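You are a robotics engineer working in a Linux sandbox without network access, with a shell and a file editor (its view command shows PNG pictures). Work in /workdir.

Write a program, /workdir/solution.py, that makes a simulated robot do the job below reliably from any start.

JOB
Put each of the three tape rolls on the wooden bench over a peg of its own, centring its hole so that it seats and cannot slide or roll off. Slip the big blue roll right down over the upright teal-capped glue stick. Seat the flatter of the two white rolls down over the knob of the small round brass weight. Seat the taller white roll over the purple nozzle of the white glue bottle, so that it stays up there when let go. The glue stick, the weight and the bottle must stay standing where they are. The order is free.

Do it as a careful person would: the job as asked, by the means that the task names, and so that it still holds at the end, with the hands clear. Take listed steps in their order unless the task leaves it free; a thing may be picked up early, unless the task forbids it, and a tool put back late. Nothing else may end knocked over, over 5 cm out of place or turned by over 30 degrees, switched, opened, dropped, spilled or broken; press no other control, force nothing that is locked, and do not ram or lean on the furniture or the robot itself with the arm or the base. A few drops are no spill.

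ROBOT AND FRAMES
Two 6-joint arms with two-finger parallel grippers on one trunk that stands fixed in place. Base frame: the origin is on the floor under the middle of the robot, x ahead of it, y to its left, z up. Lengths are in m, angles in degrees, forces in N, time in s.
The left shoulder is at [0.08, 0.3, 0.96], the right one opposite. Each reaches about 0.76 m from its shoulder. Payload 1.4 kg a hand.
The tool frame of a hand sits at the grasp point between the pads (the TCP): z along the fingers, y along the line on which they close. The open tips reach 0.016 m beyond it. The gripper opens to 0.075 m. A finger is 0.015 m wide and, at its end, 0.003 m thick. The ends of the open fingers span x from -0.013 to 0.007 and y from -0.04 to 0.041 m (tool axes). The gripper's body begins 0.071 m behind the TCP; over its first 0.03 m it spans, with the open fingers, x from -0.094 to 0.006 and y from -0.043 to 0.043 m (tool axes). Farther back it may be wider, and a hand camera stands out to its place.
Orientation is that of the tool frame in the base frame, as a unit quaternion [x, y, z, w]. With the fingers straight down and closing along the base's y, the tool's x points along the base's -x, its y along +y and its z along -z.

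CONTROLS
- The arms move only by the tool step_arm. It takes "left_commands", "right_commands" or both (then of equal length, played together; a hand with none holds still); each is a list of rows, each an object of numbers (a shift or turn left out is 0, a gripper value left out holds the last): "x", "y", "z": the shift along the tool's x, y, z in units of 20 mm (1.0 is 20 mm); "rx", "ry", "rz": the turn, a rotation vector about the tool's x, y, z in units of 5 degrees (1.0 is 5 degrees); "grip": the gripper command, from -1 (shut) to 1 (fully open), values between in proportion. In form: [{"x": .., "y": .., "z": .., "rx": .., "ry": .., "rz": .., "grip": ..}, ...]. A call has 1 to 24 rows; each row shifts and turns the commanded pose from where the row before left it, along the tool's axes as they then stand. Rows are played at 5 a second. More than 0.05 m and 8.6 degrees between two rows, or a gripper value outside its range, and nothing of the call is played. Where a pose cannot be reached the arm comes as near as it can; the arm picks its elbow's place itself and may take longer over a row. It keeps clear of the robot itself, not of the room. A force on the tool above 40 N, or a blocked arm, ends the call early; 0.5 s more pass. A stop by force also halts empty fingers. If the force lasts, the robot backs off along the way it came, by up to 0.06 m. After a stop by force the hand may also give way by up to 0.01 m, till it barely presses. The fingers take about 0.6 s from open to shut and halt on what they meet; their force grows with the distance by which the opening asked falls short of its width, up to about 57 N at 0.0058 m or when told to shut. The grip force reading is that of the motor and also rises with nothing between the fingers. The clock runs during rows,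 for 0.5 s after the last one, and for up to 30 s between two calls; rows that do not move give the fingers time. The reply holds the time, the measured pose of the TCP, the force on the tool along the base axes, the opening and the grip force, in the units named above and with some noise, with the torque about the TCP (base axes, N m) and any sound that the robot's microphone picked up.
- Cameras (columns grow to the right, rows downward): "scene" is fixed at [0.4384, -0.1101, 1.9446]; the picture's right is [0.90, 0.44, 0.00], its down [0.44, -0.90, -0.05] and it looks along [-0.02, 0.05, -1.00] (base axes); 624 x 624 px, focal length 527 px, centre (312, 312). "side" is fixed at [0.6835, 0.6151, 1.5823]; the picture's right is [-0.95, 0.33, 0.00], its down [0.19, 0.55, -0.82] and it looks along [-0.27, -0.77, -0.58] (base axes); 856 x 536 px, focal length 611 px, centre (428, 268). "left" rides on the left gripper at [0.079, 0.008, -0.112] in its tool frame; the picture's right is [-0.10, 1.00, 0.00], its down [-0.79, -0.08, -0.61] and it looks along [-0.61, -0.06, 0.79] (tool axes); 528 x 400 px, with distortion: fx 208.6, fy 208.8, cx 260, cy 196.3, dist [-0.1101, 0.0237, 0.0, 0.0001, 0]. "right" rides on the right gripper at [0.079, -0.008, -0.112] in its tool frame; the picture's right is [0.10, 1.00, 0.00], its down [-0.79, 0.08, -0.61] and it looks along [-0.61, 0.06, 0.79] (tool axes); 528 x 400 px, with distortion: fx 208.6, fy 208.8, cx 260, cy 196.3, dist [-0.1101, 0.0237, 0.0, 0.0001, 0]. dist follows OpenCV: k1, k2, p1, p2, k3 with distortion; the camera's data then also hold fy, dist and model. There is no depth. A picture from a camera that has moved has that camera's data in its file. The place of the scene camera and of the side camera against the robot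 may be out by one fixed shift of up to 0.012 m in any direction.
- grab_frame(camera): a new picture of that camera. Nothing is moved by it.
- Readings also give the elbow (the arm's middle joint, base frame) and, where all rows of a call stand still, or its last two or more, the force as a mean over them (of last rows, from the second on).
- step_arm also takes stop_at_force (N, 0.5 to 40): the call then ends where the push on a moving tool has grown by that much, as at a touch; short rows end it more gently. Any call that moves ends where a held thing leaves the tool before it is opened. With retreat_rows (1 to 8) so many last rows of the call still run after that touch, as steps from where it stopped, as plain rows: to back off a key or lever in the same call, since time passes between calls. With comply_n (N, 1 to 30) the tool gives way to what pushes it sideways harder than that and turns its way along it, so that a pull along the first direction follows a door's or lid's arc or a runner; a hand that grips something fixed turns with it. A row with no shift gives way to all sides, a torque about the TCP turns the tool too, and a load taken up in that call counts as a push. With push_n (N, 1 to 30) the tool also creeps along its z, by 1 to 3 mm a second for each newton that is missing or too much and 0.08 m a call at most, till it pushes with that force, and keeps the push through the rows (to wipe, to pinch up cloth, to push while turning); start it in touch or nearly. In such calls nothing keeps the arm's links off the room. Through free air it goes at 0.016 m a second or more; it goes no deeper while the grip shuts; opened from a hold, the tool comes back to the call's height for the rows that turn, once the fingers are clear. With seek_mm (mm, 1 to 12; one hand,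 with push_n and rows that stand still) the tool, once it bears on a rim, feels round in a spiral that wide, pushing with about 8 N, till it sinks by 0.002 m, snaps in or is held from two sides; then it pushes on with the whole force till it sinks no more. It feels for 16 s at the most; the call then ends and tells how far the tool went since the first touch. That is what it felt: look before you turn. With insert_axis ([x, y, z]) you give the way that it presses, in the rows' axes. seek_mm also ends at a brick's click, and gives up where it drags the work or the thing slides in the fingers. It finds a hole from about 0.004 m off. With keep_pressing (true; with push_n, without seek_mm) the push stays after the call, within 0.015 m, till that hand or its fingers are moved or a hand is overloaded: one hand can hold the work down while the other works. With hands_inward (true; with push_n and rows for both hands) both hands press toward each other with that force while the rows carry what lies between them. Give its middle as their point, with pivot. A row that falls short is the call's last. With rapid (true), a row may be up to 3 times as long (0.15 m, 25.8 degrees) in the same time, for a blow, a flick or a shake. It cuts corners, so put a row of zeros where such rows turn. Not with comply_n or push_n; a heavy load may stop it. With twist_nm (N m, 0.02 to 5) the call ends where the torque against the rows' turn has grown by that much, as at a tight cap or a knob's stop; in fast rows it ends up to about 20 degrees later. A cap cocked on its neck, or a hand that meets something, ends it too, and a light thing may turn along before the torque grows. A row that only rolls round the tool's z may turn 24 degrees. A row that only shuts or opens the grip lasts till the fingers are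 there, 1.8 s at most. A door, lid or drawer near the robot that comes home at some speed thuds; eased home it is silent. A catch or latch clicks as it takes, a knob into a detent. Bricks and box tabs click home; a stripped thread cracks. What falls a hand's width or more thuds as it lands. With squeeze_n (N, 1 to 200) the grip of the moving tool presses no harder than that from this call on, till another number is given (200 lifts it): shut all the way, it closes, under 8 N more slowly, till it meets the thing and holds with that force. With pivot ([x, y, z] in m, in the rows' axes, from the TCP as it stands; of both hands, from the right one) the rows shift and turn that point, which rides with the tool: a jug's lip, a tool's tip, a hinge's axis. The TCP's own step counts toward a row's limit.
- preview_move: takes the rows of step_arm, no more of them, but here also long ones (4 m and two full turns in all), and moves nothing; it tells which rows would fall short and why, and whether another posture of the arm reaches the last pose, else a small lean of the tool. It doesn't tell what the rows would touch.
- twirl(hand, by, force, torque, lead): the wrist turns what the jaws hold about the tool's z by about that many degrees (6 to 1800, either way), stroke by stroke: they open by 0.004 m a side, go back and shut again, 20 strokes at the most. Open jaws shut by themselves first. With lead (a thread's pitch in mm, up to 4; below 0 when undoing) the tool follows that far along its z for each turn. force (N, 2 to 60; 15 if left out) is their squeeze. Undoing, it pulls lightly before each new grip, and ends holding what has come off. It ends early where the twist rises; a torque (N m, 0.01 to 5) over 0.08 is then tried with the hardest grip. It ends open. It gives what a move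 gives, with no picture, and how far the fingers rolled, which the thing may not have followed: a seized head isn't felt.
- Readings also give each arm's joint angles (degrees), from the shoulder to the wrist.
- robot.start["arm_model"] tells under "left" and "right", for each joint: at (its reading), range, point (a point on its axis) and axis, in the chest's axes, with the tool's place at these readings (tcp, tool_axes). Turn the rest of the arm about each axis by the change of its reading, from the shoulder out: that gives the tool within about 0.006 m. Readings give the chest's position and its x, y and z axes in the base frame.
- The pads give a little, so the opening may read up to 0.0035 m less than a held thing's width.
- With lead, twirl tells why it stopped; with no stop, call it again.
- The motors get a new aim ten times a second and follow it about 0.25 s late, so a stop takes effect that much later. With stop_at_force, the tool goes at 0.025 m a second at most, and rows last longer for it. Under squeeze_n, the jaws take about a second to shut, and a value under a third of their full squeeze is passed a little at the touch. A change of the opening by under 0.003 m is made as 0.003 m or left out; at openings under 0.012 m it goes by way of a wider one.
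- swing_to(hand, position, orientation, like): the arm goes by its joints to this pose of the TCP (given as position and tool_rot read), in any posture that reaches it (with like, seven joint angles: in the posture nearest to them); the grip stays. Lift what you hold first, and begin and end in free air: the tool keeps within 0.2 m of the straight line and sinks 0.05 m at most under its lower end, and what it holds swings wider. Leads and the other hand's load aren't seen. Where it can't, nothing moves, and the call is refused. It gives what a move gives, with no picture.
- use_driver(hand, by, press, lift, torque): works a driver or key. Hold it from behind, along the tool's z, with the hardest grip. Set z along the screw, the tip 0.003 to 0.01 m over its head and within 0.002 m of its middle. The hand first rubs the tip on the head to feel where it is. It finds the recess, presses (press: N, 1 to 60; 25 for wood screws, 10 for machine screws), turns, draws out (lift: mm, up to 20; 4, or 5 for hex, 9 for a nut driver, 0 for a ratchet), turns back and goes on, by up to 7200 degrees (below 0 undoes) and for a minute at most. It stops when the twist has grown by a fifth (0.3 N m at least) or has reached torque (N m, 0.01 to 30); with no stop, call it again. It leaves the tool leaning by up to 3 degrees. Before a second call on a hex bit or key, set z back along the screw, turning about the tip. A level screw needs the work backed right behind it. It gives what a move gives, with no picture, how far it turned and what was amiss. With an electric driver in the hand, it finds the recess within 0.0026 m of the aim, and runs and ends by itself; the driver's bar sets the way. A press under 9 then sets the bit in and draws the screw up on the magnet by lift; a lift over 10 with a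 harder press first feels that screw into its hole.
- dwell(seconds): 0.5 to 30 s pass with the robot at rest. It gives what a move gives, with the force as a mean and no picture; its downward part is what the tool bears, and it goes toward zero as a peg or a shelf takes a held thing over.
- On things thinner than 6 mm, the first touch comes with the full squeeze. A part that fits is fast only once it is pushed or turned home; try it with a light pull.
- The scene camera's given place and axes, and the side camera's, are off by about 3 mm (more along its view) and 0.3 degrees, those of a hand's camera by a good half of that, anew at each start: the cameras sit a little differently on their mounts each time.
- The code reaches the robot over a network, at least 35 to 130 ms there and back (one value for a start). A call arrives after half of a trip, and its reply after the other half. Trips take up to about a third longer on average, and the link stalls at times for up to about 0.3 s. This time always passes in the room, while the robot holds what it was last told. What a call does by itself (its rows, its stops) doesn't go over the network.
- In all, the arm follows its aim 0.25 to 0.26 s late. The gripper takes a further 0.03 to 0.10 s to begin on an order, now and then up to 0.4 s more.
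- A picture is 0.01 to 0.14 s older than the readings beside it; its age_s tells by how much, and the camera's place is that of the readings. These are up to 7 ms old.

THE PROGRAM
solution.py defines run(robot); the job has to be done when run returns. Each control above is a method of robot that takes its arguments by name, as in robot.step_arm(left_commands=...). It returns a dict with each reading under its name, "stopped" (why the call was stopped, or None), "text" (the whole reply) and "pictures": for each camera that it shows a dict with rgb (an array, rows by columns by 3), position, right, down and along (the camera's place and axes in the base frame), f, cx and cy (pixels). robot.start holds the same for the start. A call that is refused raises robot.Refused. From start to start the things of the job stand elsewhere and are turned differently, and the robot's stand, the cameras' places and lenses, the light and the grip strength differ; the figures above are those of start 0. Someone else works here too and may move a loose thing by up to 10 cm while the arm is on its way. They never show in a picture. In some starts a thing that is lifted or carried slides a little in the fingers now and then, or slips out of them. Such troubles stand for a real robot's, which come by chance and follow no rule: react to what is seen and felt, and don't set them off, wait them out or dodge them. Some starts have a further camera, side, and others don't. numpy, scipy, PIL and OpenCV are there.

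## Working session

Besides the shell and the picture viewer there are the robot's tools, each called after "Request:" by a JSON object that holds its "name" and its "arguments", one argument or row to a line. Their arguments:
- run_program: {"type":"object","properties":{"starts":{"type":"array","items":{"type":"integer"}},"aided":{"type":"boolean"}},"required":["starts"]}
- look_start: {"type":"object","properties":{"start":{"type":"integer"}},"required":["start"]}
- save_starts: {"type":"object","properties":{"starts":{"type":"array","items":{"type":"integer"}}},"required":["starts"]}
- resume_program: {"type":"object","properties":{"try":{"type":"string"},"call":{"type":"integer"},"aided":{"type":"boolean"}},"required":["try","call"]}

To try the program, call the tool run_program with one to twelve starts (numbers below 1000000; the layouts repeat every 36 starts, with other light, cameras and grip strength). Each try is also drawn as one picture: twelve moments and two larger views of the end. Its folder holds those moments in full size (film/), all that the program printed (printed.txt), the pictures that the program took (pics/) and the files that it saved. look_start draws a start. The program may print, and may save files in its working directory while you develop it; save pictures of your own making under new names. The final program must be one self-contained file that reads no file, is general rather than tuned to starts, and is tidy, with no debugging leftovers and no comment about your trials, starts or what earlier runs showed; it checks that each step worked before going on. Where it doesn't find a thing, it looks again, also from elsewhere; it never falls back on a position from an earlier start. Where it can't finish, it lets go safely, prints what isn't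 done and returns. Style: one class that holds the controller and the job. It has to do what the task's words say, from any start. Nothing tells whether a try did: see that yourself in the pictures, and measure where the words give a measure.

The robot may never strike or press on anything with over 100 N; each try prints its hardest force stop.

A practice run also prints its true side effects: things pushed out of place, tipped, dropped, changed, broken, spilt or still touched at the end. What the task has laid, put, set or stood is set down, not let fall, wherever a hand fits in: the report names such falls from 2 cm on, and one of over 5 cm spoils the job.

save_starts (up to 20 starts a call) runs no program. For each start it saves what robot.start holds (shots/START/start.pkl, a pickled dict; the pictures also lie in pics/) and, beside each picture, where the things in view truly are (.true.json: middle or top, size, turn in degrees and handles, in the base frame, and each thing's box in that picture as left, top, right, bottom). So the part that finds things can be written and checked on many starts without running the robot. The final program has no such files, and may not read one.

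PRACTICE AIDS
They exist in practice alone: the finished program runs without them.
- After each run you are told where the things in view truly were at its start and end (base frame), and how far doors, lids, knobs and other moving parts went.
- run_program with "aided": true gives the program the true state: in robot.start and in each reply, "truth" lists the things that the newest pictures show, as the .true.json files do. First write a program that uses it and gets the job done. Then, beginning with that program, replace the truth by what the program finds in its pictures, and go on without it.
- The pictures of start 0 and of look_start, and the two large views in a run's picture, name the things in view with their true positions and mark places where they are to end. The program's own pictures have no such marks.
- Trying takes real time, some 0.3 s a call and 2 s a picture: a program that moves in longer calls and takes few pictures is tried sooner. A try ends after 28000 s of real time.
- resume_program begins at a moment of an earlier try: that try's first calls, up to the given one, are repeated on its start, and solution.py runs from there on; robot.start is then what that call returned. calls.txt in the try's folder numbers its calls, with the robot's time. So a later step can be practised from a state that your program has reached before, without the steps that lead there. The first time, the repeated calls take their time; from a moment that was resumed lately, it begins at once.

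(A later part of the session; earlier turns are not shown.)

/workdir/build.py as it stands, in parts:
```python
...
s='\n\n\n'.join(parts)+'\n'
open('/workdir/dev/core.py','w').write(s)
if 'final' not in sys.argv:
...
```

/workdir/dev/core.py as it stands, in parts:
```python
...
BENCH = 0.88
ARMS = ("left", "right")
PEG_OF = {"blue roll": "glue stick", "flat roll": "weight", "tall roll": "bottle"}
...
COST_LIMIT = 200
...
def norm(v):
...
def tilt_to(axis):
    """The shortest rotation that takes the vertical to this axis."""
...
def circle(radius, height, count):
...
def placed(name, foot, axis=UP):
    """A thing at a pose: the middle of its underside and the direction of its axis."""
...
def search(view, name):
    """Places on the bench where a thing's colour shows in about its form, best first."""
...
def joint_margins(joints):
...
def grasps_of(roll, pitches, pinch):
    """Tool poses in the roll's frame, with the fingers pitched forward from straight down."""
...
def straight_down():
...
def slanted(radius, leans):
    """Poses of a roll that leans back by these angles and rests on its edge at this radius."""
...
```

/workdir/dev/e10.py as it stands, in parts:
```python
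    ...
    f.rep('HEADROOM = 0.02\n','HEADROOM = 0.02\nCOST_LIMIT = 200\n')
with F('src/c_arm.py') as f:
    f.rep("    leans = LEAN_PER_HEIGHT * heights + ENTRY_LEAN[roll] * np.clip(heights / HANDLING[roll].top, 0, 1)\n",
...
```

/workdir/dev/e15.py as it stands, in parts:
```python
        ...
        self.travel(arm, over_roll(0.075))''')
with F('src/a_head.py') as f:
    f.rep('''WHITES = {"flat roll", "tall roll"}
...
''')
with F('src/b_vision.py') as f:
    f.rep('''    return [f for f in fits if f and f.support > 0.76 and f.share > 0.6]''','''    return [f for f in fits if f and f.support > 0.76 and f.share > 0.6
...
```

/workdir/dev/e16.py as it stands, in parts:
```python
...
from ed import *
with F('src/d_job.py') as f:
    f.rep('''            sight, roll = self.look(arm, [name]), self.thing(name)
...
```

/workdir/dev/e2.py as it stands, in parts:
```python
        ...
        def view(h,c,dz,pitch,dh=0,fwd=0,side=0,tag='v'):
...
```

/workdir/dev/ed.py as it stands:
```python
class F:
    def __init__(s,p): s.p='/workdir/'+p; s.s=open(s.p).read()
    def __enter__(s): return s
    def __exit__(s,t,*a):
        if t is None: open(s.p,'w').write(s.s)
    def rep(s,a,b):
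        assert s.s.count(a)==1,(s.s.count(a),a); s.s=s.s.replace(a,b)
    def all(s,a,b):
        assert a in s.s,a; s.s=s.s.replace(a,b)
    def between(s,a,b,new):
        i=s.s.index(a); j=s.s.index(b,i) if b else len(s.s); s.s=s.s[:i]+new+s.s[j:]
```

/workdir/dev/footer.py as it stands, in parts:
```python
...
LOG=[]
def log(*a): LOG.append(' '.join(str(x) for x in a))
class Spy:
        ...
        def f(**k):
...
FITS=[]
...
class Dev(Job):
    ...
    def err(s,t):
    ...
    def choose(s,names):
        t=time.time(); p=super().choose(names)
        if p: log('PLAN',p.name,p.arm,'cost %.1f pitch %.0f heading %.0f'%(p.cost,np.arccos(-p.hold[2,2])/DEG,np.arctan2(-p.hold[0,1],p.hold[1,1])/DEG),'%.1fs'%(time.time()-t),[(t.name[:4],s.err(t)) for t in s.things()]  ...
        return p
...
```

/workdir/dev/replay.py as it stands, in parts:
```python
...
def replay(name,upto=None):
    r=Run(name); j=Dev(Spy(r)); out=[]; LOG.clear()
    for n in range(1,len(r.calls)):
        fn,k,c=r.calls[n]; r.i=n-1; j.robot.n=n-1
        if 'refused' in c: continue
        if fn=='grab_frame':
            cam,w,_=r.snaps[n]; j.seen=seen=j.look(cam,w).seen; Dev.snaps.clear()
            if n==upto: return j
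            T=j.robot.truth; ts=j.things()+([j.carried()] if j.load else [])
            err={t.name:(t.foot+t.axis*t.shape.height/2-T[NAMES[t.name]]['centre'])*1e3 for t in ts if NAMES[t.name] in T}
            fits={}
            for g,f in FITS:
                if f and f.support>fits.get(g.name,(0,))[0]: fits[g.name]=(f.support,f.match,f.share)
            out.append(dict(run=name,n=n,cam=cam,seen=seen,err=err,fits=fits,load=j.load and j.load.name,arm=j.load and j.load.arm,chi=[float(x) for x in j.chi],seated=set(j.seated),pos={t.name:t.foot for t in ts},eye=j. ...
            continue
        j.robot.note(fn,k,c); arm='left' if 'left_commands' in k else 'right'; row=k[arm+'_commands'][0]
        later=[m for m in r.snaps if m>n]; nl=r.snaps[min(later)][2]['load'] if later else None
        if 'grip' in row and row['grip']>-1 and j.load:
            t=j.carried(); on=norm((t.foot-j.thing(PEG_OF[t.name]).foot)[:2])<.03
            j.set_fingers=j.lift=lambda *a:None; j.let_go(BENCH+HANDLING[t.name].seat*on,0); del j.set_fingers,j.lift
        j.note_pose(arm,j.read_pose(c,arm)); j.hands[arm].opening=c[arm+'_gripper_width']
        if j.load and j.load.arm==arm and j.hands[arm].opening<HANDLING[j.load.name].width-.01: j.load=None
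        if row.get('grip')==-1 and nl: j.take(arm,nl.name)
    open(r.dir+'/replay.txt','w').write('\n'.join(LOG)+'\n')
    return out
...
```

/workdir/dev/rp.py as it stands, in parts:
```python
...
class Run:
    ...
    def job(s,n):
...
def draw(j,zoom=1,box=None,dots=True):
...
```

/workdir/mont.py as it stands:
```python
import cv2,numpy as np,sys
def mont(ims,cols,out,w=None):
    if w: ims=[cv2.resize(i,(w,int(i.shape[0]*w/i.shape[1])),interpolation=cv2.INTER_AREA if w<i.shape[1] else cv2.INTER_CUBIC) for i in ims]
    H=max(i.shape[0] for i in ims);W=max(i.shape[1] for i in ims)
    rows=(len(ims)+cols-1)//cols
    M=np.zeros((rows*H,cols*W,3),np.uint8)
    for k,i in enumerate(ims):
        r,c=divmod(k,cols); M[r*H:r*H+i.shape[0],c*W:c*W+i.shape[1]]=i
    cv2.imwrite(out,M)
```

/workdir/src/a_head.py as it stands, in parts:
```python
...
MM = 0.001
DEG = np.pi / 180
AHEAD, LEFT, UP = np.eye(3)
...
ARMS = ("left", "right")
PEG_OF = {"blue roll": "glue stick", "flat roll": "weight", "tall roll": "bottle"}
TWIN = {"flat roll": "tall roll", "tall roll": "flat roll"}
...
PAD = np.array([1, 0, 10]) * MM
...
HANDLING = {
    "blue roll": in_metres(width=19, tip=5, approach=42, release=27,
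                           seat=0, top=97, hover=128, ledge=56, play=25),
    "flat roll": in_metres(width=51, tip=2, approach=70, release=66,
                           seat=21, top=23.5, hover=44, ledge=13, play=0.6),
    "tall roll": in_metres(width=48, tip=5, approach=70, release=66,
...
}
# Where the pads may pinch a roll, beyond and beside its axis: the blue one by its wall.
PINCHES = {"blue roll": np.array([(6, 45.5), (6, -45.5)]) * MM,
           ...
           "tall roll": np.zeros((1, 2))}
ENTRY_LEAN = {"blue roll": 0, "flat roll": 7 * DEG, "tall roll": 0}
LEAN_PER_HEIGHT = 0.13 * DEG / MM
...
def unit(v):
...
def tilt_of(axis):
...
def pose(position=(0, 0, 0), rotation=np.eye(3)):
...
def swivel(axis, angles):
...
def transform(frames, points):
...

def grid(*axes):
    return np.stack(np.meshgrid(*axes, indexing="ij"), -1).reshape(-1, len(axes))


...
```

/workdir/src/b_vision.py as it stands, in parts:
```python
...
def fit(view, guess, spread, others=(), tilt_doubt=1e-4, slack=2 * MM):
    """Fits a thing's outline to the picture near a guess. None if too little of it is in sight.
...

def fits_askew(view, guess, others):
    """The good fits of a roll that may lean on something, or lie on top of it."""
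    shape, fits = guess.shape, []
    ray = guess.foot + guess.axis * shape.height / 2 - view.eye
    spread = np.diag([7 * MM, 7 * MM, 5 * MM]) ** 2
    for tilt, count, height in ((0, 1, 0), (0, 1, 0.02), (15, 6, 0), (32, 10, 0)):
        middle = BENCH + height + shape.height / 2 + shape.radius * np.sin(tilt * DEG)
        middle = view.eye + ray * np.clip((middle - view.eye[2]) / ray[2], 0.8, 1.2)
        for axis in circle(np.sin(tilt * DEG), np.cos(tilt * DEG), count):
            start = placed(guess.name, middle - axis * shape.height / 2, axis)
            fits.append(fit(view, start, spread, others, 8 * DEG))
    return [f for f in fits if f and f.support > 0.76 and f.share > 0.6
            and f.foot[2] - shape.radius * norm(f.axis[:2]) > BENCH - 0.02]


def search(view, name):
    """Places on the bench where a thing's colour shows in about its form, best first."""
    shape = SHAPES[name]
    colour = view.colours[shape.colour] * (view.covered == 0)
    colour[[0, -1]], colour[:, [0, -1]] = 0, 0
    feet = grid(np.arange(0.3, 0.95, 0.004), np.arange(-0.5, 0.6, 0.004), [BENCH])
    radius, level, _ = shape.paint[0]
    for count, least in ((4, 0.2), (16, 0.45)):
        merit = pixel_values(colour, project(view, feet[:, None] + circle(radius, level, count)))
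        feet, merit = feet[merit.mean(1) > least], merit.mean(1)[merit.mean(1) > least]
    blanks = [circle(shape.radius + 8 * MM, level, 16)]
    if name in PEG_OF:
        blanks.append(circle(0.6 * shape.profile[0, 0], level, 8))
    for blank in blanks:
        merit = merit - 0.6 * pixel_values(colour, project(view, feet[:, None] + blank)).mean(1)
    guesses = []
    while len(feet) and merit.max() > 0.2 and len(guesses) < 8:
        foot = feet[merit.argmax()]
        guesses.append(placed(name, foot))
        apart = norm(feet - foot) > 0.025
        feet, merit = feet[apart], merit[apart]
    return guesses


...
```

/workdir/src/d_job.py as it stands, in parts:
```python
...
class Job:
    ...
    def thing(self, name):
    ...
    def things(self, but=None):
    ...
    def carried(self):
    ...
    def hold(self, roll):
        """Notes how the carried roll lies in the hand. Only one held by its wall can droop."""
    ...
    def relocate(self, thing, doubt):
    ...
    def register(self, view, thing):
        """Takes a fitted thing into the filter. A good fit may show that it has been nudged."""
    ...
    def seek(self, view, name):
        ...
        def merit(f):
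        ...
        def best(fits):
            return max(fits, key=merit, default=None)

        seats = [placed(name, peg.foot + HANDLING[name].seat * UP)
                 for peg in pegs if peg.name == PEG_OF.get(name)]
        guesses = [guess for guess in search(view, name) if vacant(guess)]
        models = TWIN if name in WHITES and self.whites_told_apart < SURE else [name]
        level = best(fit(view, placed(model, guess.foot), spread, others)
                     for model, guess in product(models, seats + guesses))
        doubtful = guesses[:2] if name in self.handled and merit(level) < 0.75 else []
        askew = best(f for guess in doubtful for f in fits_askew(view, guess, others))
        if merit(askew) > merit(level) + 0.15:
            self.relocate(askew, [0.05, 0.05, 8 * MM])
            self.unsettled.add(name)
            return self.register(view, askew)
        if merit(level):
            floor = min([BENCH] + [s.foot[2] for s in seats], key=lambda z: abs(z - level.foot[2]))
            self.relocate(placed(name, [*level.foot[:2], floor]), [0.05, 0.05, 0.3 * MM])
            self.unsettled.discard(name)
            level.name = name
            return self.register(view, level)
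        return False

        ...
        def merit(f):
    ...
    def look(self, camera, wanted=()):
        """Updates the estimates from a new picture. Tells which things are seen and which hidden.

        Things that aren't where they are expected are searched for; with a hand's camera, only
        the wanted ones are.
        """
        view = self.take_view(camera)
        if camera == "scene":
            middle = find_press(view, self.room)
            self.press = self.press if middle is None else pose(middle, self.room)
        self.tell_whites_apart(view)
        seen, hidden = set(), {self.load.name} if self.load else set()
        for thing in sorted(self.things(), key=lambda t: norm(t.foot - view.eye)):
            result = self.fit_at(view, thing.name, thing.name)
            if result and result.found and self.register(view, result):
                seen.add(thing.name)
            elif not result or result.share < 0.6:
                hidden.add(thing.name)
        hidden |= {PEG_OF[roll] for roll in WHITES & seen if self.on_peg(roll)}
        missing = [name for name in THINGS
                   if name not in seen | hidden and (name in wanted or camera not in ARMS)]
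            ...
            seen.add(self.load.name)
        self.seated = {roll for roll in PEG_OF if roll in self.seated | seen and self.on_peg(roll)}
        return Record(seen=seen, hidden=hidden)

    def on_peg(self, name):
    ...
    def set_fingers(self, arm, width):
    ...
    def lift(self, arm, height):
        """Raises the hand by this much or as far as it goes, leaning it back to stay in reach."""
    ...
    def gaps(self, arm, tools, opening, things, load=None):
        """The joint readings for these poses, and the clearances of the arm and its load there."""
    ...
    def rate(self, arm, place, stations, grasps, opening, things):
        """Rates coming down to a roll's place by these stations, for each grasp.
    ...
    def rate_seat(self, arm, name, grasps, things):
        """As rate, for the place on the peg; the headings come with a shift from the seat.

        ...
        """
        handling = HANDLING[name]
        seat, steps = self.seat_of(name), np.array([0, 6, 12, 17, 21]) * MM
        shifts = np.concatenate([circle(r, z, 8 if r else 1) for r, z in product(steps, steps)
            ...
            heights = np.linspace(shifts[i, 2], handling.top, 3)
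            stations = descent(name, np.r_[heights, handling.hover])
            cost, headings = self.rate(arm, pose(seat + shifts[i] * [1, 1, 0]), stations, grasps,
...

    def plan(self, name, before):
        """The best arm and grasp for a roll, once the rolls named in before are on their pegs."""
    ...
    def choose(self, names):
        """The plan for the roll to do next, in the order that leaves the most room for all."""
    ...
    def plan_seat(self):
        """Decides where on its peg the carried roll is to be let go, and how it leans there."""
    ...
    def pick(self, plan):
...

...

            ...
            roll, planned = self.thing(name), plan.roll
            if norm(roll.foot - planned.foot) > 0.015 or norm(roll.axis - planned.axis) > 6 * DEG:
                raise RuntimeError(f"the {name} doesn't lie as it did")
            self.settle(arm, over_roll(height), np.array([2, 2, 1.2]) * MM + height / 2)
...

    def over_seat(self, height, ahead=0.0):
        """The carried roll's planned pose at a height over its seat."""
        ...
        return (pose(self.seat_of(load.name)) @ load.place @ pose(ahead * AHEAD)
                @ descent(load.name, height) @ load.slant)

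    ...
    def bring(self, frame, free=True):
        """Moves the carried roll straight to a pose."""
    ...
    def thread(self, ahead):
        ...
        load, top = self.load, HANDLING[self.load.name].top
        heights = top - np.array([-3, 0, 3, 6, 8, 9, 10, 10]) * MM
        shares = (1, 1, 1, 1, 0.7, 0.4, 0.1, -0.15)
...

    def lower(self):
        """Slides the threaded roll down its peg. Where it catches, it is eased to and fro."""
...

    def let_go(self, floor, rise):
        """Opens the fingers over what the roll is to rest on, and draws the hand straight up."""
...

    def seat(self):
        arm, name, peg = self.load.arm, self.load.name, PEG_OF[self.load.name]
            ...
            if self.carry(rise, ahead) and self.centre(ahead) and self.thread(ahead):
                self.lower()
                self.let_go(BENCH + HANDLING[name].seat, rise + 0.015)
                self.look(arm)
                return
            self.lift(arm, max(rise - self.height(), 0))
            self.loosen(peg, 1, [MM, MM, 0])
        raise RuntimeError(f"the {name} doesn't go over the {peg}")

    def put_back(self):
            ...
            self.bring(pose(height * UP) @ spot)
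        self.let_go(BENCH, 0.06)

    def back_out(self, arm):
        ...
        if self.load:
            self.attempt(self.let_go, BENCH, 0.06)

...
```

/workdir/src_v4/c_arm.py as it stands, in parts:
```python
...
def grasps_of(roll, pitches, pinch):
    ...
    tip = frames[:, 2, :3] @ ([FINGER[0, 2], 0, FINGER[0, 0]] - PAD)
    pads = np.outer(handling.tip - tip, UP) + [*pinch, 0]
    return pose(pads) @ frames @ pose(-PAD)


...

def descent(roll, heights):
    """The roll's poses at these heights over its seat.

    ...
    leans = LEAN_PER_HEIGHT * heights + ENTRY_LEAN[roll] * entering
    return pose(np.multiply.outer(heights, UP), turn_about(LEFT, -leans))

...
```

View /workdir/runs/021_start224/film/04_77s.png

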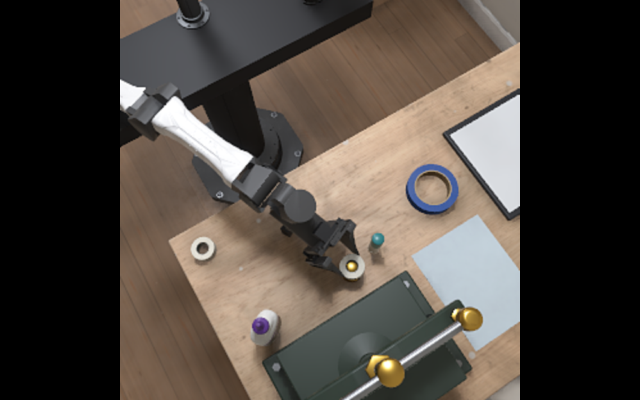

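```bash
cd /workdir && export OMP_NUM_THREADS=1 && cat > dev/e17.py <<'E'
import sys; sys.path+=['/workdir/dev']
from ed import *
with F('src/a_head.py') as f:
    f.between('# Where the pads may pinch','ENTRY_LEAN =','''# Where the pads may pinch a roll: beyond its axis, beside it (the blue one by its wall), and
# higher than usual.
PINCHES = {"blue roll": np.array([(6, 45.5, 0), (6, -45.5, 0)]) * MM,
           "flat roll": np.array([(0, 0, 0), (-7, 0, 0), (-10, 0, 3.5)]) * MM,
           "tall roll": np.zeros((1, 3))}
''')
with F('src/c_arm.py') as f:
    f.rep('+ [*pinch, 0]','+ pinch')
    f.between('def descent(','    return pose(np.multiply.outer(heights','''def descent(roll, heights, lowest):
    """The roll's poses at these heights over its seat, if it is to be let go at the lowest.

    Higher up it leans back, which keeps it in reach. A close fit goes on near side first, and
    is nearly level by the time it is let go.
    """
    entering = np.clip(heights / (HANDLING[roll].top - 5 * MM), 0, 1) - lowest / 0.028
    leans = LEAN_PER_HEIGHT * heights + ENTRY_LEAN[roll] * entering
''')
with F('src/d_job.py') as f:
    f.rep('np.array([0, 6, 12, 17, 21])','np.array([0, 6, 12, 17])')
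    f.rep('descent(name, np.r_[heights, handling.hover])','descent(name, np.r_[heights, handling.hover], heights[0])')
    f.rep('descent(load.name, height) @','descent(load.name, height, load.lowest) @')
    f.rep('heights = top - np.array([-3, 0, 3, 6, 8, 9, 10, 10]) * MM','heights = np.maximum(top - np.array([-3, 0, 3, 6, 8, 9, 10, 10]) * MM, load.lowest - 2 * MM)')
E
python3 dev/e17.py && python3 build.py && python3 dev/t13.py 8 30 4 12 && cat > dev/w6.py <<'E'
import sys; sys.path+=['/workdir/dev']
from rp import *
for run in sys.argv[1:]:
    r=Run(run.replace('_','_start')); j,_,_=r.job(11); j.handled=set(); t=time.time(); p=j.plan('flat roll',())
    n=p.name; hd=np.arctan2(-p.hold[0,1],p.hold[1,1]); j.load=Record(arm=p.arm,name=n,grasp=swivel(UP,-hd)@p.hold); del j.axes[n]; j.plan_seat(); L=j.load
    o=[]
    for h in (L.lowest,.021,.024,.031):
        S_=j.over_seat(h); q,g=j.gaps(L.arm,S_@L.grasp,.066,j.things()); o.append('h%.0f l%.1f e%.0f g%.0f'%(h*1e3,tilt_of(S_[:3,2])/DEG,q[2]/DEG,g[-1,0]*1e3))
    print(run,'cost %.0f'%p.cost,'pitch %.0f'%(np.arccos(-p.hold[2,2])/DEG),transform(L.grasp,PAD[None])[0]*1e3,o,'%.0fs'%(time.time()-t))
E
python3 dev/w6.py 021_224 021_116 021_152 021_188
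```

```text
8 f R c73 p63 l3 e16 g38/4 d12 | b L c37 p51 l6 o17 e26 g14/3 | t R c8 p75 e36 g28/39 25s
30 b L c11 p51 l3 o6 e52 g43/7 | f R c15 p42 e57 g36/28 | t R c7 p66 e41 g34/39 8s
4 f L c16 p33 e36 g38/15 | b L c13 p48 l3 o12 e101 g16/9 | t R c5 p45 e52 g44/39 16s
12 b L c11 p51 l3 o6 e83 g13/7 | f R c15 p48 l1 e54 g20/18 | t R c7 p60 e44 g21/39 12s
021_224 cost 86 pitch 63 [-10.    0.   12.7] ['h17 l5.4 e17 g1', 'h21 l6.5 e21 g2', 'h24 l6.9 e22 g4', 'h31 l7.8 e23 g8'] 1s
021_116 cost 248 pitch 66 [-10.   -0.   12.5] ['h17 l2.4 e15 g2', 'h21 l3.5 e19 g2', 'h24 l3.9 e20 g4', 'h31 l4.8 e22 g9'] 1s
021_152 cost 233 pitch 66 [-10.    0.   12.5] ['h17 l2.4 e15 g2', 'h21 l3.5 e19 g3', 'h24 l3.9 e20 g5', 'h31 l4.8 e22 g9'] 1s
021_188 cost 269 pitch 66 [-10.    0.   12.5] ['h17 l2.4 e14 g1', 'h21 l3.5 e18 g2', 'h24 l3.9 e19 g4', 'h31 l4.8 e21 g8'] 1s
```

```bash
cd /workdir && export OMP_NUM_THREADS=1 && grep -h "PLAN flat" runs/021_start{116,152,188}/log.txt | cut -c1-60; cat >> dev/w6.py <<'E'
    for T,op in ((pose(p.roll.foot)@p.hold,.07),(j.over_seat(L.lowest)@L.grasp,.066),(j.over_seat(.044)@L.grasp,.066)):
        q,g=j.gaps(L.arm,T,op,j.things()); print('   ',[(a,b,round(g[a,b]*1e3)) for a,b in np.argwhere(g<.01).tolist()],joint_margins(q)/DEG,j.press[:2,3]*1e3)
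E
python3 dev/w6.py 021_224 021_116 021_188
```

```text
PLAN flat roll right cost 159.0 pitch 60 heading 23 65.4s [(
PLAN flat roll right cost 150.5 pitch 60 heading 22 83.2s [(
PLAN flat roll right cost 170.9 pitch 60 heading 22 59.3s [(
021_224 cost 86 pitch 63 [-10.    0.   12.7] ['h17 l5.4 e17 g1', 'h21 l6.5 e21 g2', 'h24 l6.9 e22 g4', 'h31 l7.8 e23 g8'] 1s
    [(3, 0, 6), (4, 0, 6)] [117.4  91.9  54.7  61.9  84.9 115.8] [918.1 -81.4]
    [(7, 0, 4), (8, 0, 1)] [117.1  45.7   8.2  73.5  84.9 115.8] [918.1 -81.4]
    [] [117.1  51.4  16.9  80.7  84.9 115.8] [918.1 -81.4]
021_116 cost 248 pitch 66 [-10.   -0.   12.5] ['h17 l2.4 e15 g2', 'h21 l3.5 e19 g2', 'h24 l3.9 e20 g4', 'h31 l4.8 e22 g9'] 1s
    [(3, 0, 6), (4, 0, 6)] [117.9  91.7  51.9  56.   85.1 115.8] [924.1 -83.4]
    [(7, 0, 5), (8, 0, 2)] [117.4  44.9   6.   72.1  85.1 115.8] [924.1 -83.4]
    [] [117.4  51.   15.6  79.7  85.1 115.8] [924.1 -83.4]
021_188 cost 269 pitch 66 [-10.    0.   12.5] ['h17 l2.4 e14 g1', 'h21 l3.5 e18 g2', 'h24 l3.9 e19 g4', 'h31 l4.8 e21 g8'] 1s
    [(3, 0, 6), (4, 0, 6)] [117.1  91.8  52.1  56.3  83.7 115. ] [926.8 -82.9]
    [(7, 0, 4), (8, 0, 1)] [116.8  44.6   5.2  71.6  84.  115.1] [926.8 -82.9]
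    [] [116.7  50.9  15.   79.3  83.9 115.2] [926.8 -82.9]
```

```bash
cd /workdir && export OMP_NUM_THREADS=1 && cat > dev/e18.py <<'E'
import sys; sys.path+=['/workdir/dev']
from ed import *
with F('src/d_job.py') as f:
    f.between('''        handling, roll, pitches = HANDLING''','''    def choose(''','''        roll = self.thing(name)
        tilt = tilt_to(roll.axis if tilt_of(roll.axis) > 3 * DEG else UP)

        def best_pitch(arm, pinch, pitches):
            grasps = grasps_of(name, pitches, pinch)
            picks, headings = self.rate(arm, pose(roll.foot, tilt), straight_down(), grasps,
                                        HANDLING[name].approach, things)
            seats = self.rate_seat(arm, name, grasps, things)[0] + (pitches / (45 * DEG)) ** 2
            costs = picks + (seats + ((pitches - pitches[:, None]) / (4 * DEG)) ** 2).min(1)
            i = costs.argmin()
            return Record(name=name, roll=roll, arm=arm, pinch=pinch, pitch=pitches[i],
                          hold=pose(rotation=tilt) @ headings[i] @ grasps[i],
                          cost=costs[i] + shortfall(pinch))

        def shortfall(pinch):
            return 2 * max(-pinch[0], 0) / MM

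        plans = []
        for pinch, arm in product(PINCHES[name], ARMS):
            if all(shortfall(pinch) < plan.cost for plan in plans):
                plans.append(best_pitch(arm, pinch, np.arange(12, 80, 3) * DEG))
        if all(plan.cost > COST_LIMIT / 5 for plan in plans):
            plans += [best_pitch(plan.arm, plan.pinch, plan.pitch + np.arange(-3, 4) * DEG)
                      for plan in plans if plan.cost < 3 * COST_LIMIT]
        return min(plans, key=lambda plan: plan.cost)

''')
E
python3 dev/e18.py && python3 build.py && sed -i '$d' dev/w6.py && sed -i '$d' dev/w6.py && python3 dev/w6.py 021_224 021_116 021_152 021_188; grep -h "PLAN blue" runs/021_start{116,152,188,224}/log.txt | cut -c1-60; python3 dev/lg.sh 021_start224 46 66 | cut -c1-200
```

```text
021_224 cost 83 pitch 64 [-10.    0.   12.6] ['h17 l4.4 e17 g1', 'h21 l5.5 e21 g2', 'h24 l5.9 e21 g4', 'h31 l6.8 e23 g8'] 1s
021_116 cost 84 pitch 64 [-10.    0.   12.6] ['h17 l4.4 e16 g1', 'h21 l5.5 e20 g2', 'h24 l5.9 e21 g4', 'h31 l6.8 e22 g8'] 1s
021_152 cost 83 pitch 64 [-10.   -0.   12.6] ['h17 l4.4 e16 g1', 'h21 l5.5 e20 g2', 'h24 l5.9 e21 g4', 'h31 l6.8 e22 g8'] 1s
021_188 cost 85 pitch 64 [-10.    0.   12.6] ['h17 l4.4 e15 g1', 'h21 l5.5 e19 g1', 'h24 l5.9 e20 g3', 'h31 l6.8 e22 g7'] 1s
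PLAN blue roll left cost 62.5 pitch 54 heading 5 15.0s [('bl
PLAN blue roll left cost 73.0 pitch 51 heading 14 9.4s [('bl
PLAN blue roll left cost 61.9 pitch 54 heading 4 12.2s [('bl
PLAN blue roll left cost 83.3 pitch 54 heading 4 10.2s [('bl
PLAN blue roll left cost 93.9 pitch 54 heading 4 9.0s [('blu

#46 grip L {'grip': -1.0} .0192
#47 L 5 [0. 0. 35.] off [-4.8 .2 -13.7]
#48 L glue:.93 blue:1.00/1/.9 in [16.4 -45.1 11.2] p54.0 s.4 t2.9 rel [-48.6 184.9 21.2] err [5.7 .2 -.4] [5.9 .2 .3]
STEP seat
#49 scene glue:.87
#50 L 11 [20.2 -95.7 71.8] off [-1. -0. -4.8]
#51 L glue:.91/1/.7 blue:1.00/1/.9 in [16.4 -45.1 11.2] p54.0 s.4 t16.1 rel [-51.4 88.2 88.1] err [5. 1.2 -.1] [5.9 .2 .3]
#52 L 11 [68.7 -50. 47.1] off [-.6 -.3 -5.6]
#53 L glue:.93/.9/.6 blue:1.00/1/.9 in [16.4 -45.1 11.2] p54.0 s.4 t25.0 rel [-2.8 17.5 129.9] err [5.8 -.5 .1] [5.9 .2 .3]
#54 L 1 [1.3 0. -6.5] off [1. -.8 1.3]
#55 L 1 [-1.1 1.1 -7.6] off [-.3 -.4 1.9]
#56 L glue:.97/.9/.7 blue:.96/1/.9 in [16.4 -45.1 11.2] p54.0 s.4 t23.5 rel [-2.9 16. 119.7] err [7. .1 0.] [5.9 .2 .3]
#57 L 8 [1.2 1.5 -23.9] off [-.7 -.1 -2.8]
#58 L 5 [3.7 1.2 -39.3] off [-.3 .9 3.]
#59 L 3 [1.2 -.7 -18.7] off [.1 -2. -3.]
#60 L 1 [.3 2.2 -5.8] off [.6 1.5 1.5]
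#61 grip L {'grip': -.28} .027
#62 L 18 [0. 0. 143.] off [1.1 1.7 10.7]
#63 L
STEP park
#65 L 27 [-468.6 168. -6.8] off [.5 .5 5.2]
#66 scene glue:.87 blue:.88
STEP park
STEP park
PLAN tall roll R cost 8.4 p78 heading -15 .1s
STEP pick
```

```bash
cd /workdir && export OMP_NUM_THREADS=1 && cat > dev/w7.py <<'E'
import sys,glob,re,os,collections
C=collections.defaultdict(list)
for d in sorted(sum([glob.glob('/workdir/runs/%s_*'%a) for a in sys.argv[1:]],[])):
    L=open(d+'/log.txt').read().split('\n'); st=0
    for l in L:
        if l.startswith('PLAN'): n=l[5:9]; st=0
        if l.startswith('STEP seat'): st=1
        if l.startswith('FAILED'): st=0
        if st==1 and ' grip ' in l: st=2
        if st==2 and ' look ' in l:
            m=re.search(r'(!?)'+n+r':(\S+)',l); C[n,'none' if not m else 'no' if m.group(1) else 'yes'].append(os.path.basename(d).replace('_start','_')+l.split()[0]+(':'+m.group(2) if m else '')); st=0
for k,v in sorted(C.items()): print(k,len(v),v[:6] if k[1]!='yes' else '')
E
python3 dev/w7.py 017 020 021
```

```text
('blue', 'no') 1 ['017_46#46:.32/.0/.9']
('blue', 'none') 28 ['017_39#68', '017_43#103', '017_45#36', '017_49#34', '020_116#39', '020_50#94']
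('blue', 'yes') 7 
('flat', 'no') 1 ['021_224#33:.35/1.0/1.0']
('flat', 'yes') 34 
('tall', 'yes') 35 
```

```bash
cd /workdir && export OMP_NUM_THREADS=1 && cat > dev/e19.py <<'E'
import sys; sys.path+=['/workdir/dev']
from ed import *
with F('src/b_vision.py') as f:
    f.between('def fits_askew','def search(','''def poses_askew(view, guess):
    """Poses along the line of sight in which a roll leans on something, or lies on top of it."""
    shape = guess.shape
    ray = guess.foot + guess.axis * shape.height / 2 - view.eye
    for tilt, count, height in ((0, 1, 0), (0, 1, 0.02), (15, 6, 0), (32, 10, 0)):
        middle = BENCH + height + shape.height / 2 + shape.radius * np.sin(tilt * DEG)
        middle = view.eye + ray * np.clip((middle - view.eye[2]) / ray[2], 0.8, 1.2)
        for axis in circle(np.sin(tilt * DEG), np.cos(tilt * DEG), count):
            yield placed(guess.name, middle - axis * shape.height / 2, axis)


def fits_askew(view, guesses, others):
    """The good fits of a roll that is free to tilt."""
    spread = np.diag([7 * MM, 7 * MM, 5 * MM]) ** 2
    fits = (fit(view, guess, spread, others, 8 * DEG) for guess in guesses)
    return [f for f in fits if f and f.support > 0.76 and f.share > 0.6
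            and f.foot[2] - f.shape.radius * norm(f.axis[:2]) > BENCH - 0.02]


''')
with F('src/d_job.py') as f:
    f.between('''        doubtful = guesses[:2]''','''        if merit(level):
''','''        if name in self.handled and merit(level) < 0.75:
            trials = [placed(name, seat.foot + 0.018 * UP) for seat in seats]
            trials += [trial for guess in guesses[:2] for trial in poses_askew(view, guess)]
            askew = best(fits_askew(view, trials, others))
            if merit(askew) > merit(level) + 0.15:
                self.relocate(askew, [0.05, 0.05, 8 * MM])
                self.unsettled.add(name)
                return self.register(view, askew)
''')
    f.rep('''        self.seated = {roll for roll in PEG_OF if roll in self.seated | seen and self.on_peg(roll)}
''','''        on_pegs = set(filter(self.on_peg, PEG_OF))
        if camera == "scene":
            seen -= on_pegs - self.seated
        self.seated = on_pegs & (self.seated | seen)
''')
    f.rep('''        the wanted ones are.
''','''        the wanted ones are. From overhead it doesn't show whether a roll is right down on its peg.
''')
    f.rep('''            if norm(roll.foot - planned.foot) > 0.015 or norm(roll.axis - planned.axis) > 6 * DEG:
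''','''            if (norm(roll.foot - planned.foot) > 0.015 or norm(roll.axis - planned.axis) > 6 * DEG
                    or name in self.seated):
''')
    f.between('''    def let_go(self''','''    def seat(self''','''    def stays_up(self):
        """Tries whether a close fit that is short of its seat slides home. If not, grips it anew."""
        arm, name = self.load.arm, self.load.name
        if not ENTRY_LEAN[name] or self.height() < 5 * MM:
            return False
        self.set_fingers(arm, HANDLING[name].release)
        if name not in self.look(arm).seen or self.height() < 8 * MM:
            return False
        self.set_fingers(arm, 0)
        return True

    def let_go(self, floor, rise=0.0):
        """Opens the fingers over what the roll is to rest on, draws the hand up and looks."""
        arm, roll = self.load.arm, self.carried()
        self.load = None
        doubt = [2 * MM, 2 * MM, 1.5 * MM + abs(roll.foot[2] - floor) / 2]
        self.relocate(placed(roll.name, [*roll.foot[:2], floor]), doubt)
        self.unsettled.add(roll.name)
        self.set_fingers(arm, HANDLING[roll.name].release)
        self.lift(arm, 0.06)
        self.look(arm, [roll.name])
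        if rise > 0.06:
            self.lift(arm, rise - 0.045)

''')
    f.rep('''                self.lower()
                self.let_go(BENCH + HANDLING[name].seat, rise + 0.015)
                self.look(arm)
                return
''','''                self.lower()
                for back in (0.5 * MM, -0.5 * MM, 1.5 * MM):
                    if not self.stays_up():
                        break
                    self.bring(self.over_seat(self.height() + 2 * MM, -back), free=False)
                self.let_go(BENCH + HANDLING[name].seat, rise)
                return
''')
    f.all('self.let_go(BENCH, 0.06)','self.let_go(BENCH)')
    f.rep('self.let_go, BENCH, 0.06)','self.let_go, BENCH)')
E
python3 dev/e19.py && python3 build.py && sed -i 's/j.set_fingers=j.lift=lambda \*a:None; j.let_go(BENCH+HANDLING\[t.name\].seat\*on,0); del j.set_fingers,j.lift/j.set_fingers=j.lift=j.look=lambda *a:None; j.let_go(BENCH+HANDLING[t.name].seat*on,0); del j.set_fingers,j.lift,j.look/' dev/replay.py && cat > dev/w8.py <<'E'
import sys; sys.path+=['/workdir/dev']
from rp import *
r=Run('021_start224')
for n in (33,51,69):
    j,cam,w=r.job(n); LOG.clear(); t=time.time(); s=j.look(cam,['flat roll']); f=j.thing('flat roll'); print(n,s.seen,j.seated,j.err(f),j.err(j.thing('weight')),tilt_of(f.axis)/DEG,time.time()-t)
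E
python3 dev/w8.py; cat dev/x5.py
```

```text
33 {'flat roll', 'blue roll', 'glue stick'} set() [ 43.1 404.1 -24.7] [ 2.3  3.  -0.1] 2.8791184326155843 1.8511087894439697
51 {'blue roll', 'weight', 'glue stick'} {'flat roll'} [  3.5   3.6 -16.6] [ 5.6  0.3 -0.1] 0.0 2.046598196029663
69 {'tall roll', 'bottle', 'weight', 'glue stick'} {'flat roll', 'blue roll'} [  6.4   4.9 -18.6] [ 8.7  1.3 -0.1] 0.0 1.7037100791931152
# dev only: lets a roll fall once, to practise the recovery
import random
_fo=Dev.follow
DROP={n:random.choice([0,1,1,1,2,3]) for n in random.sample(list(PEG_OF),2)}; COUNT={}
def follow(s,arm,tools,*a,**k):
    if s.load:
        n=s.load.name; COUNT[n]=COUNT.get(n,-1)+1
        if DROP.get(n)==COUNT[n]:
            m=random.randint(1,len(tools)); _fo(s,arm,tools[:m],*a,**k); load,s.load=s.load,None
            s.load=load; print('DROP',n,'at',s.robot.n,(s.carried().foot-s.thing(PEG_OF[n]).foot)*1e3); s.load=None
            s.set_fingers(arm,HANDLING[n].width+.018); s.load=load; s.set_fingers(arm,0); return
    _fo(s,arm,tools,*a,**k)
Dev.follow=follow
```

```bash
cd /workdir && export OMP_NUM_THREADS=1 && cat > dev/w8.py <<'E'
import sys; sys.path+=['/workdir/dev']
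from rp import *
r=Run('021_start224'); ims=[]
for n in (33,51,69):
    j,cam,w=r.job(n); LOG.clear(); t=time.time(); s=j.look(cam,['flat roll']); f=j.thing('flat roll'); print(n,s.seen,j.seated,j.err(f),j.err(j.thing('weight')),tilt_of(f.axis)/DEG,time.time()-t)
    for g,f in FITS:
        if f and g.name=='flat roll' and (f.found or norm((g.foot-j.thing('weight').foot)[:2])<.003): print('   ',g.foot*1e3,f.foot*1e3,'t%.0f s%.2f m%.2f sh%.2f'%(tilt_of(f.axis)/DEG,f.support,f.match,f.share),f.found)
    j.seen=s.seen; ims.append(draw(j,2,[(200,0,328,160),(0,0,328,160),(200,0,328,160)][len(ims)]))
mont(ims,2,'/workdir/v/a.png',656)
E
python3 dev/w8.py
```

```text
33 {'glue stick', 'blue roll', 'flat roll'} set() [ 43.1 404.1 -24.7] [ 2.3  3.  -0.1] 2.8791184326155843 1.196664810180664
    [746.8  -9.8 901. ] [758.   -5.5 919.1] t3 s0.35 m1.00 sh1.00 False
    [746.3 -10.  900.9] [755.5  -9.3 900.1] t0 s0.38 m0.18 sh0.83 False
    [746.3 -10.  918.9] [742.9   2.8 919.4] t4 s0.40 m1.00 sh1.00 False
    [792. 396. 880.] [785.8 391.  894.4] t3 s0.87 m1.00 sh0.80 True
    [765.8 330.7 886.9] [764.3 339.2 894.7] t12 s0.79 m0.95 sh0.61 True
    [766.6 329.4 886.9] [766.4 346.8 897.9] t3 s0.79 m1.00 sh0.66 True
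51 {'glue stick', 'blue roll', 'weight'} {'flat roll'} [  3.5   3.6 -16.6] [ 5.6  0.3 -0.1] 0.0 1.6092698574066162
    [749.6 -12.7 900.9] [744.2  -0.7 902. ] t0 s0.28 m0.00 sh0.81 False
    [749.6 -12.7 918.9] [751.6 -14.9 917.2] t1 s0.54 m1.00 sh1.00 False
69 {'bottle', 'tall roll', 'weight', 'glue stick'} {'blue roll', 'flat roll'} [  6.4   4.9 -18.6] [ 8.7  1.3 -0.1] 0.0 2.2653496265411377
    [752.7 -11.7 900.9] [757.2  -4.9 903.3] t0 s0.56 m0.62 sh1.00 False
    [752.7 -11.7 918.9] [759.9  -7.2 930.3] t9 s0.27 m0.99 sh1.00 False
```

View /workdir/v/a.png

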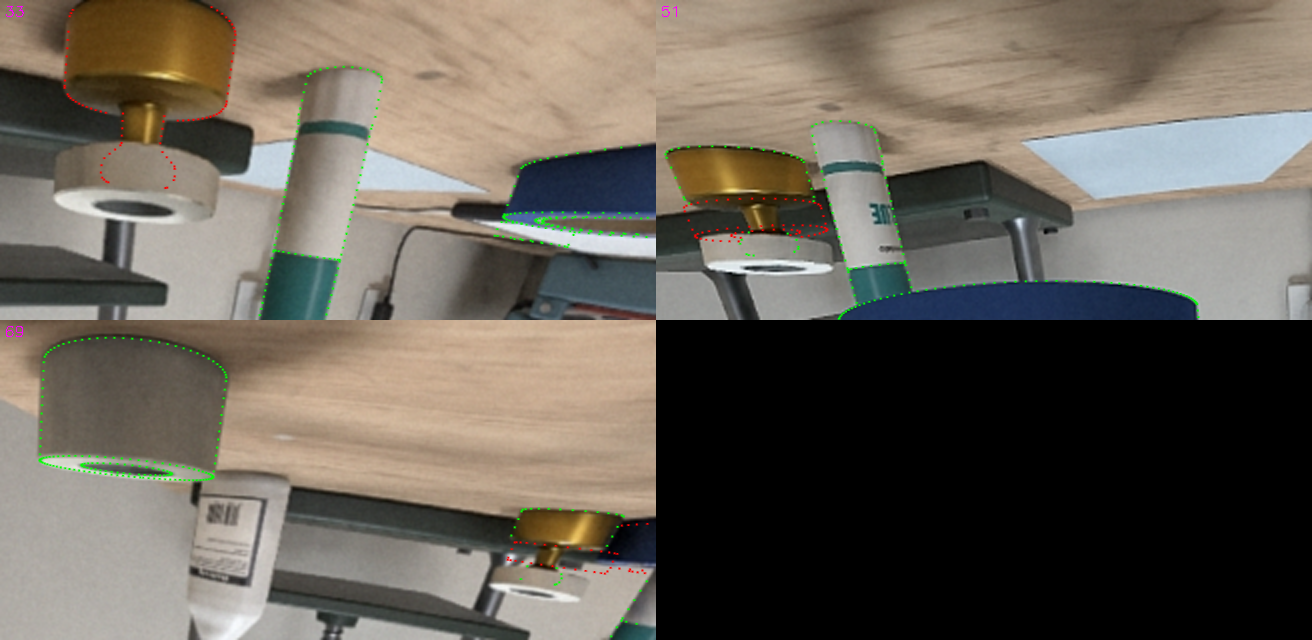

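```bash
cd /workdir && export OMP_NUM_THREADS=1 && cat > dev/e20.py <<'E'
import sys; sys.path+=['/workdir/dev']
from ed import *
with F('src/b_vision.py') as f:
    f.rep('''    radius, level, _ = shape.paint[0]
''','''    feet = feet[unit(view.eye - feet)[:, 2] > np.sin(13 * DEG)]
    radius, level, _ = shape.paint[0]
''')
    f.rep('circle(np.sin(tilt * DEG), np.cos(tilt * DEG), count)','cone(tilt * DEG, count)')
with F('src/a_head.py') as f:
    f.rep('''def grid(''','''def cone(tilt, count):
    return circle(np.sin(tilt), np.cos(tilt), count)


def grid(''')
with F('src/d_job.py') as f:
    f.rep('''trials = [placed(name, seat.foot + 0.018 * UP) for seat in seats]
''','''trials = [placed(name, seat.foot + 0.018 * UP, axis)
                      for seat in seats for axis in (UP, *cone(9 * DEG, 8))]
''')
E
python3 dev/e20.py && python3 build.py && python3 dev/w8.py | grep -v False
cat > dev/x6.py <<'E'
# dev only: lets the flat roll go high and tilted, to practise the recovery
_ps=Dev.plan_seat
def plan_seat(s):
    _ps(s)
    if s.load.name=='flat roll' and not getattr(s,'once',0): s.load.lowest=.017; s.load.slant=slanted(.013,np.array([6*DEG]))[0]
Dev.plan_seat=plan_seat
_lo=Dev.lower
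def lower(s):
    if s.load.name=='flat roll' and not getattr(s,'once',0): s.once=1
    else: _lo(s)
Dev.lower=lower
E
python3 build.py x6.py
```

```text
33 {'blue roll', 'glue stick'} set() [  3.8   3.2 -18.1] [ 2.3  3.  -0.1] 0.0 3.159118890762329
    [746.3 -10.  918.9] [746.9  -9.7 918.9] t9 s0.89 m0.48 sh1.00 True
    [746.3 -10.  918.9] [746.7  -9.9 919. ] t9 s0.91 m0.47 sh1.00 True
51 {'flat roll', 'glue stick', 'weight', 'blue roll'} set() [ 6.2  0.1 -0. ] [ 5.6  0.3 -0.1] 8.930155572360205 4.044363021850586
    [749.6 -12.7 918.9] [750.1 -12.6 919.2] t9 s0.97 m1.00 sh1.00 True
    [749.6 -12.7 918.9] [750.  -12.4 918.7] t8 s0.76 m1.00 sh1.00 True
    [749.6 -12.7 918.9] [751.7  -6.3 917. ] t8 s0.74 m1.00 sh0.92 True
69 {'weight', 'tall roll', 'flat roll', 'glue stick', 'bottle'} {'blue roll'} [ 7.6  0.4 -0.6] [ 8.7  1.3 -0.1] 8.802395335803293 0.49234461784362793
    [752.7 -11.7 918.9] [751.4 -12.2 918.6] t9 s0.86 m0.56 sh1.00 True
```

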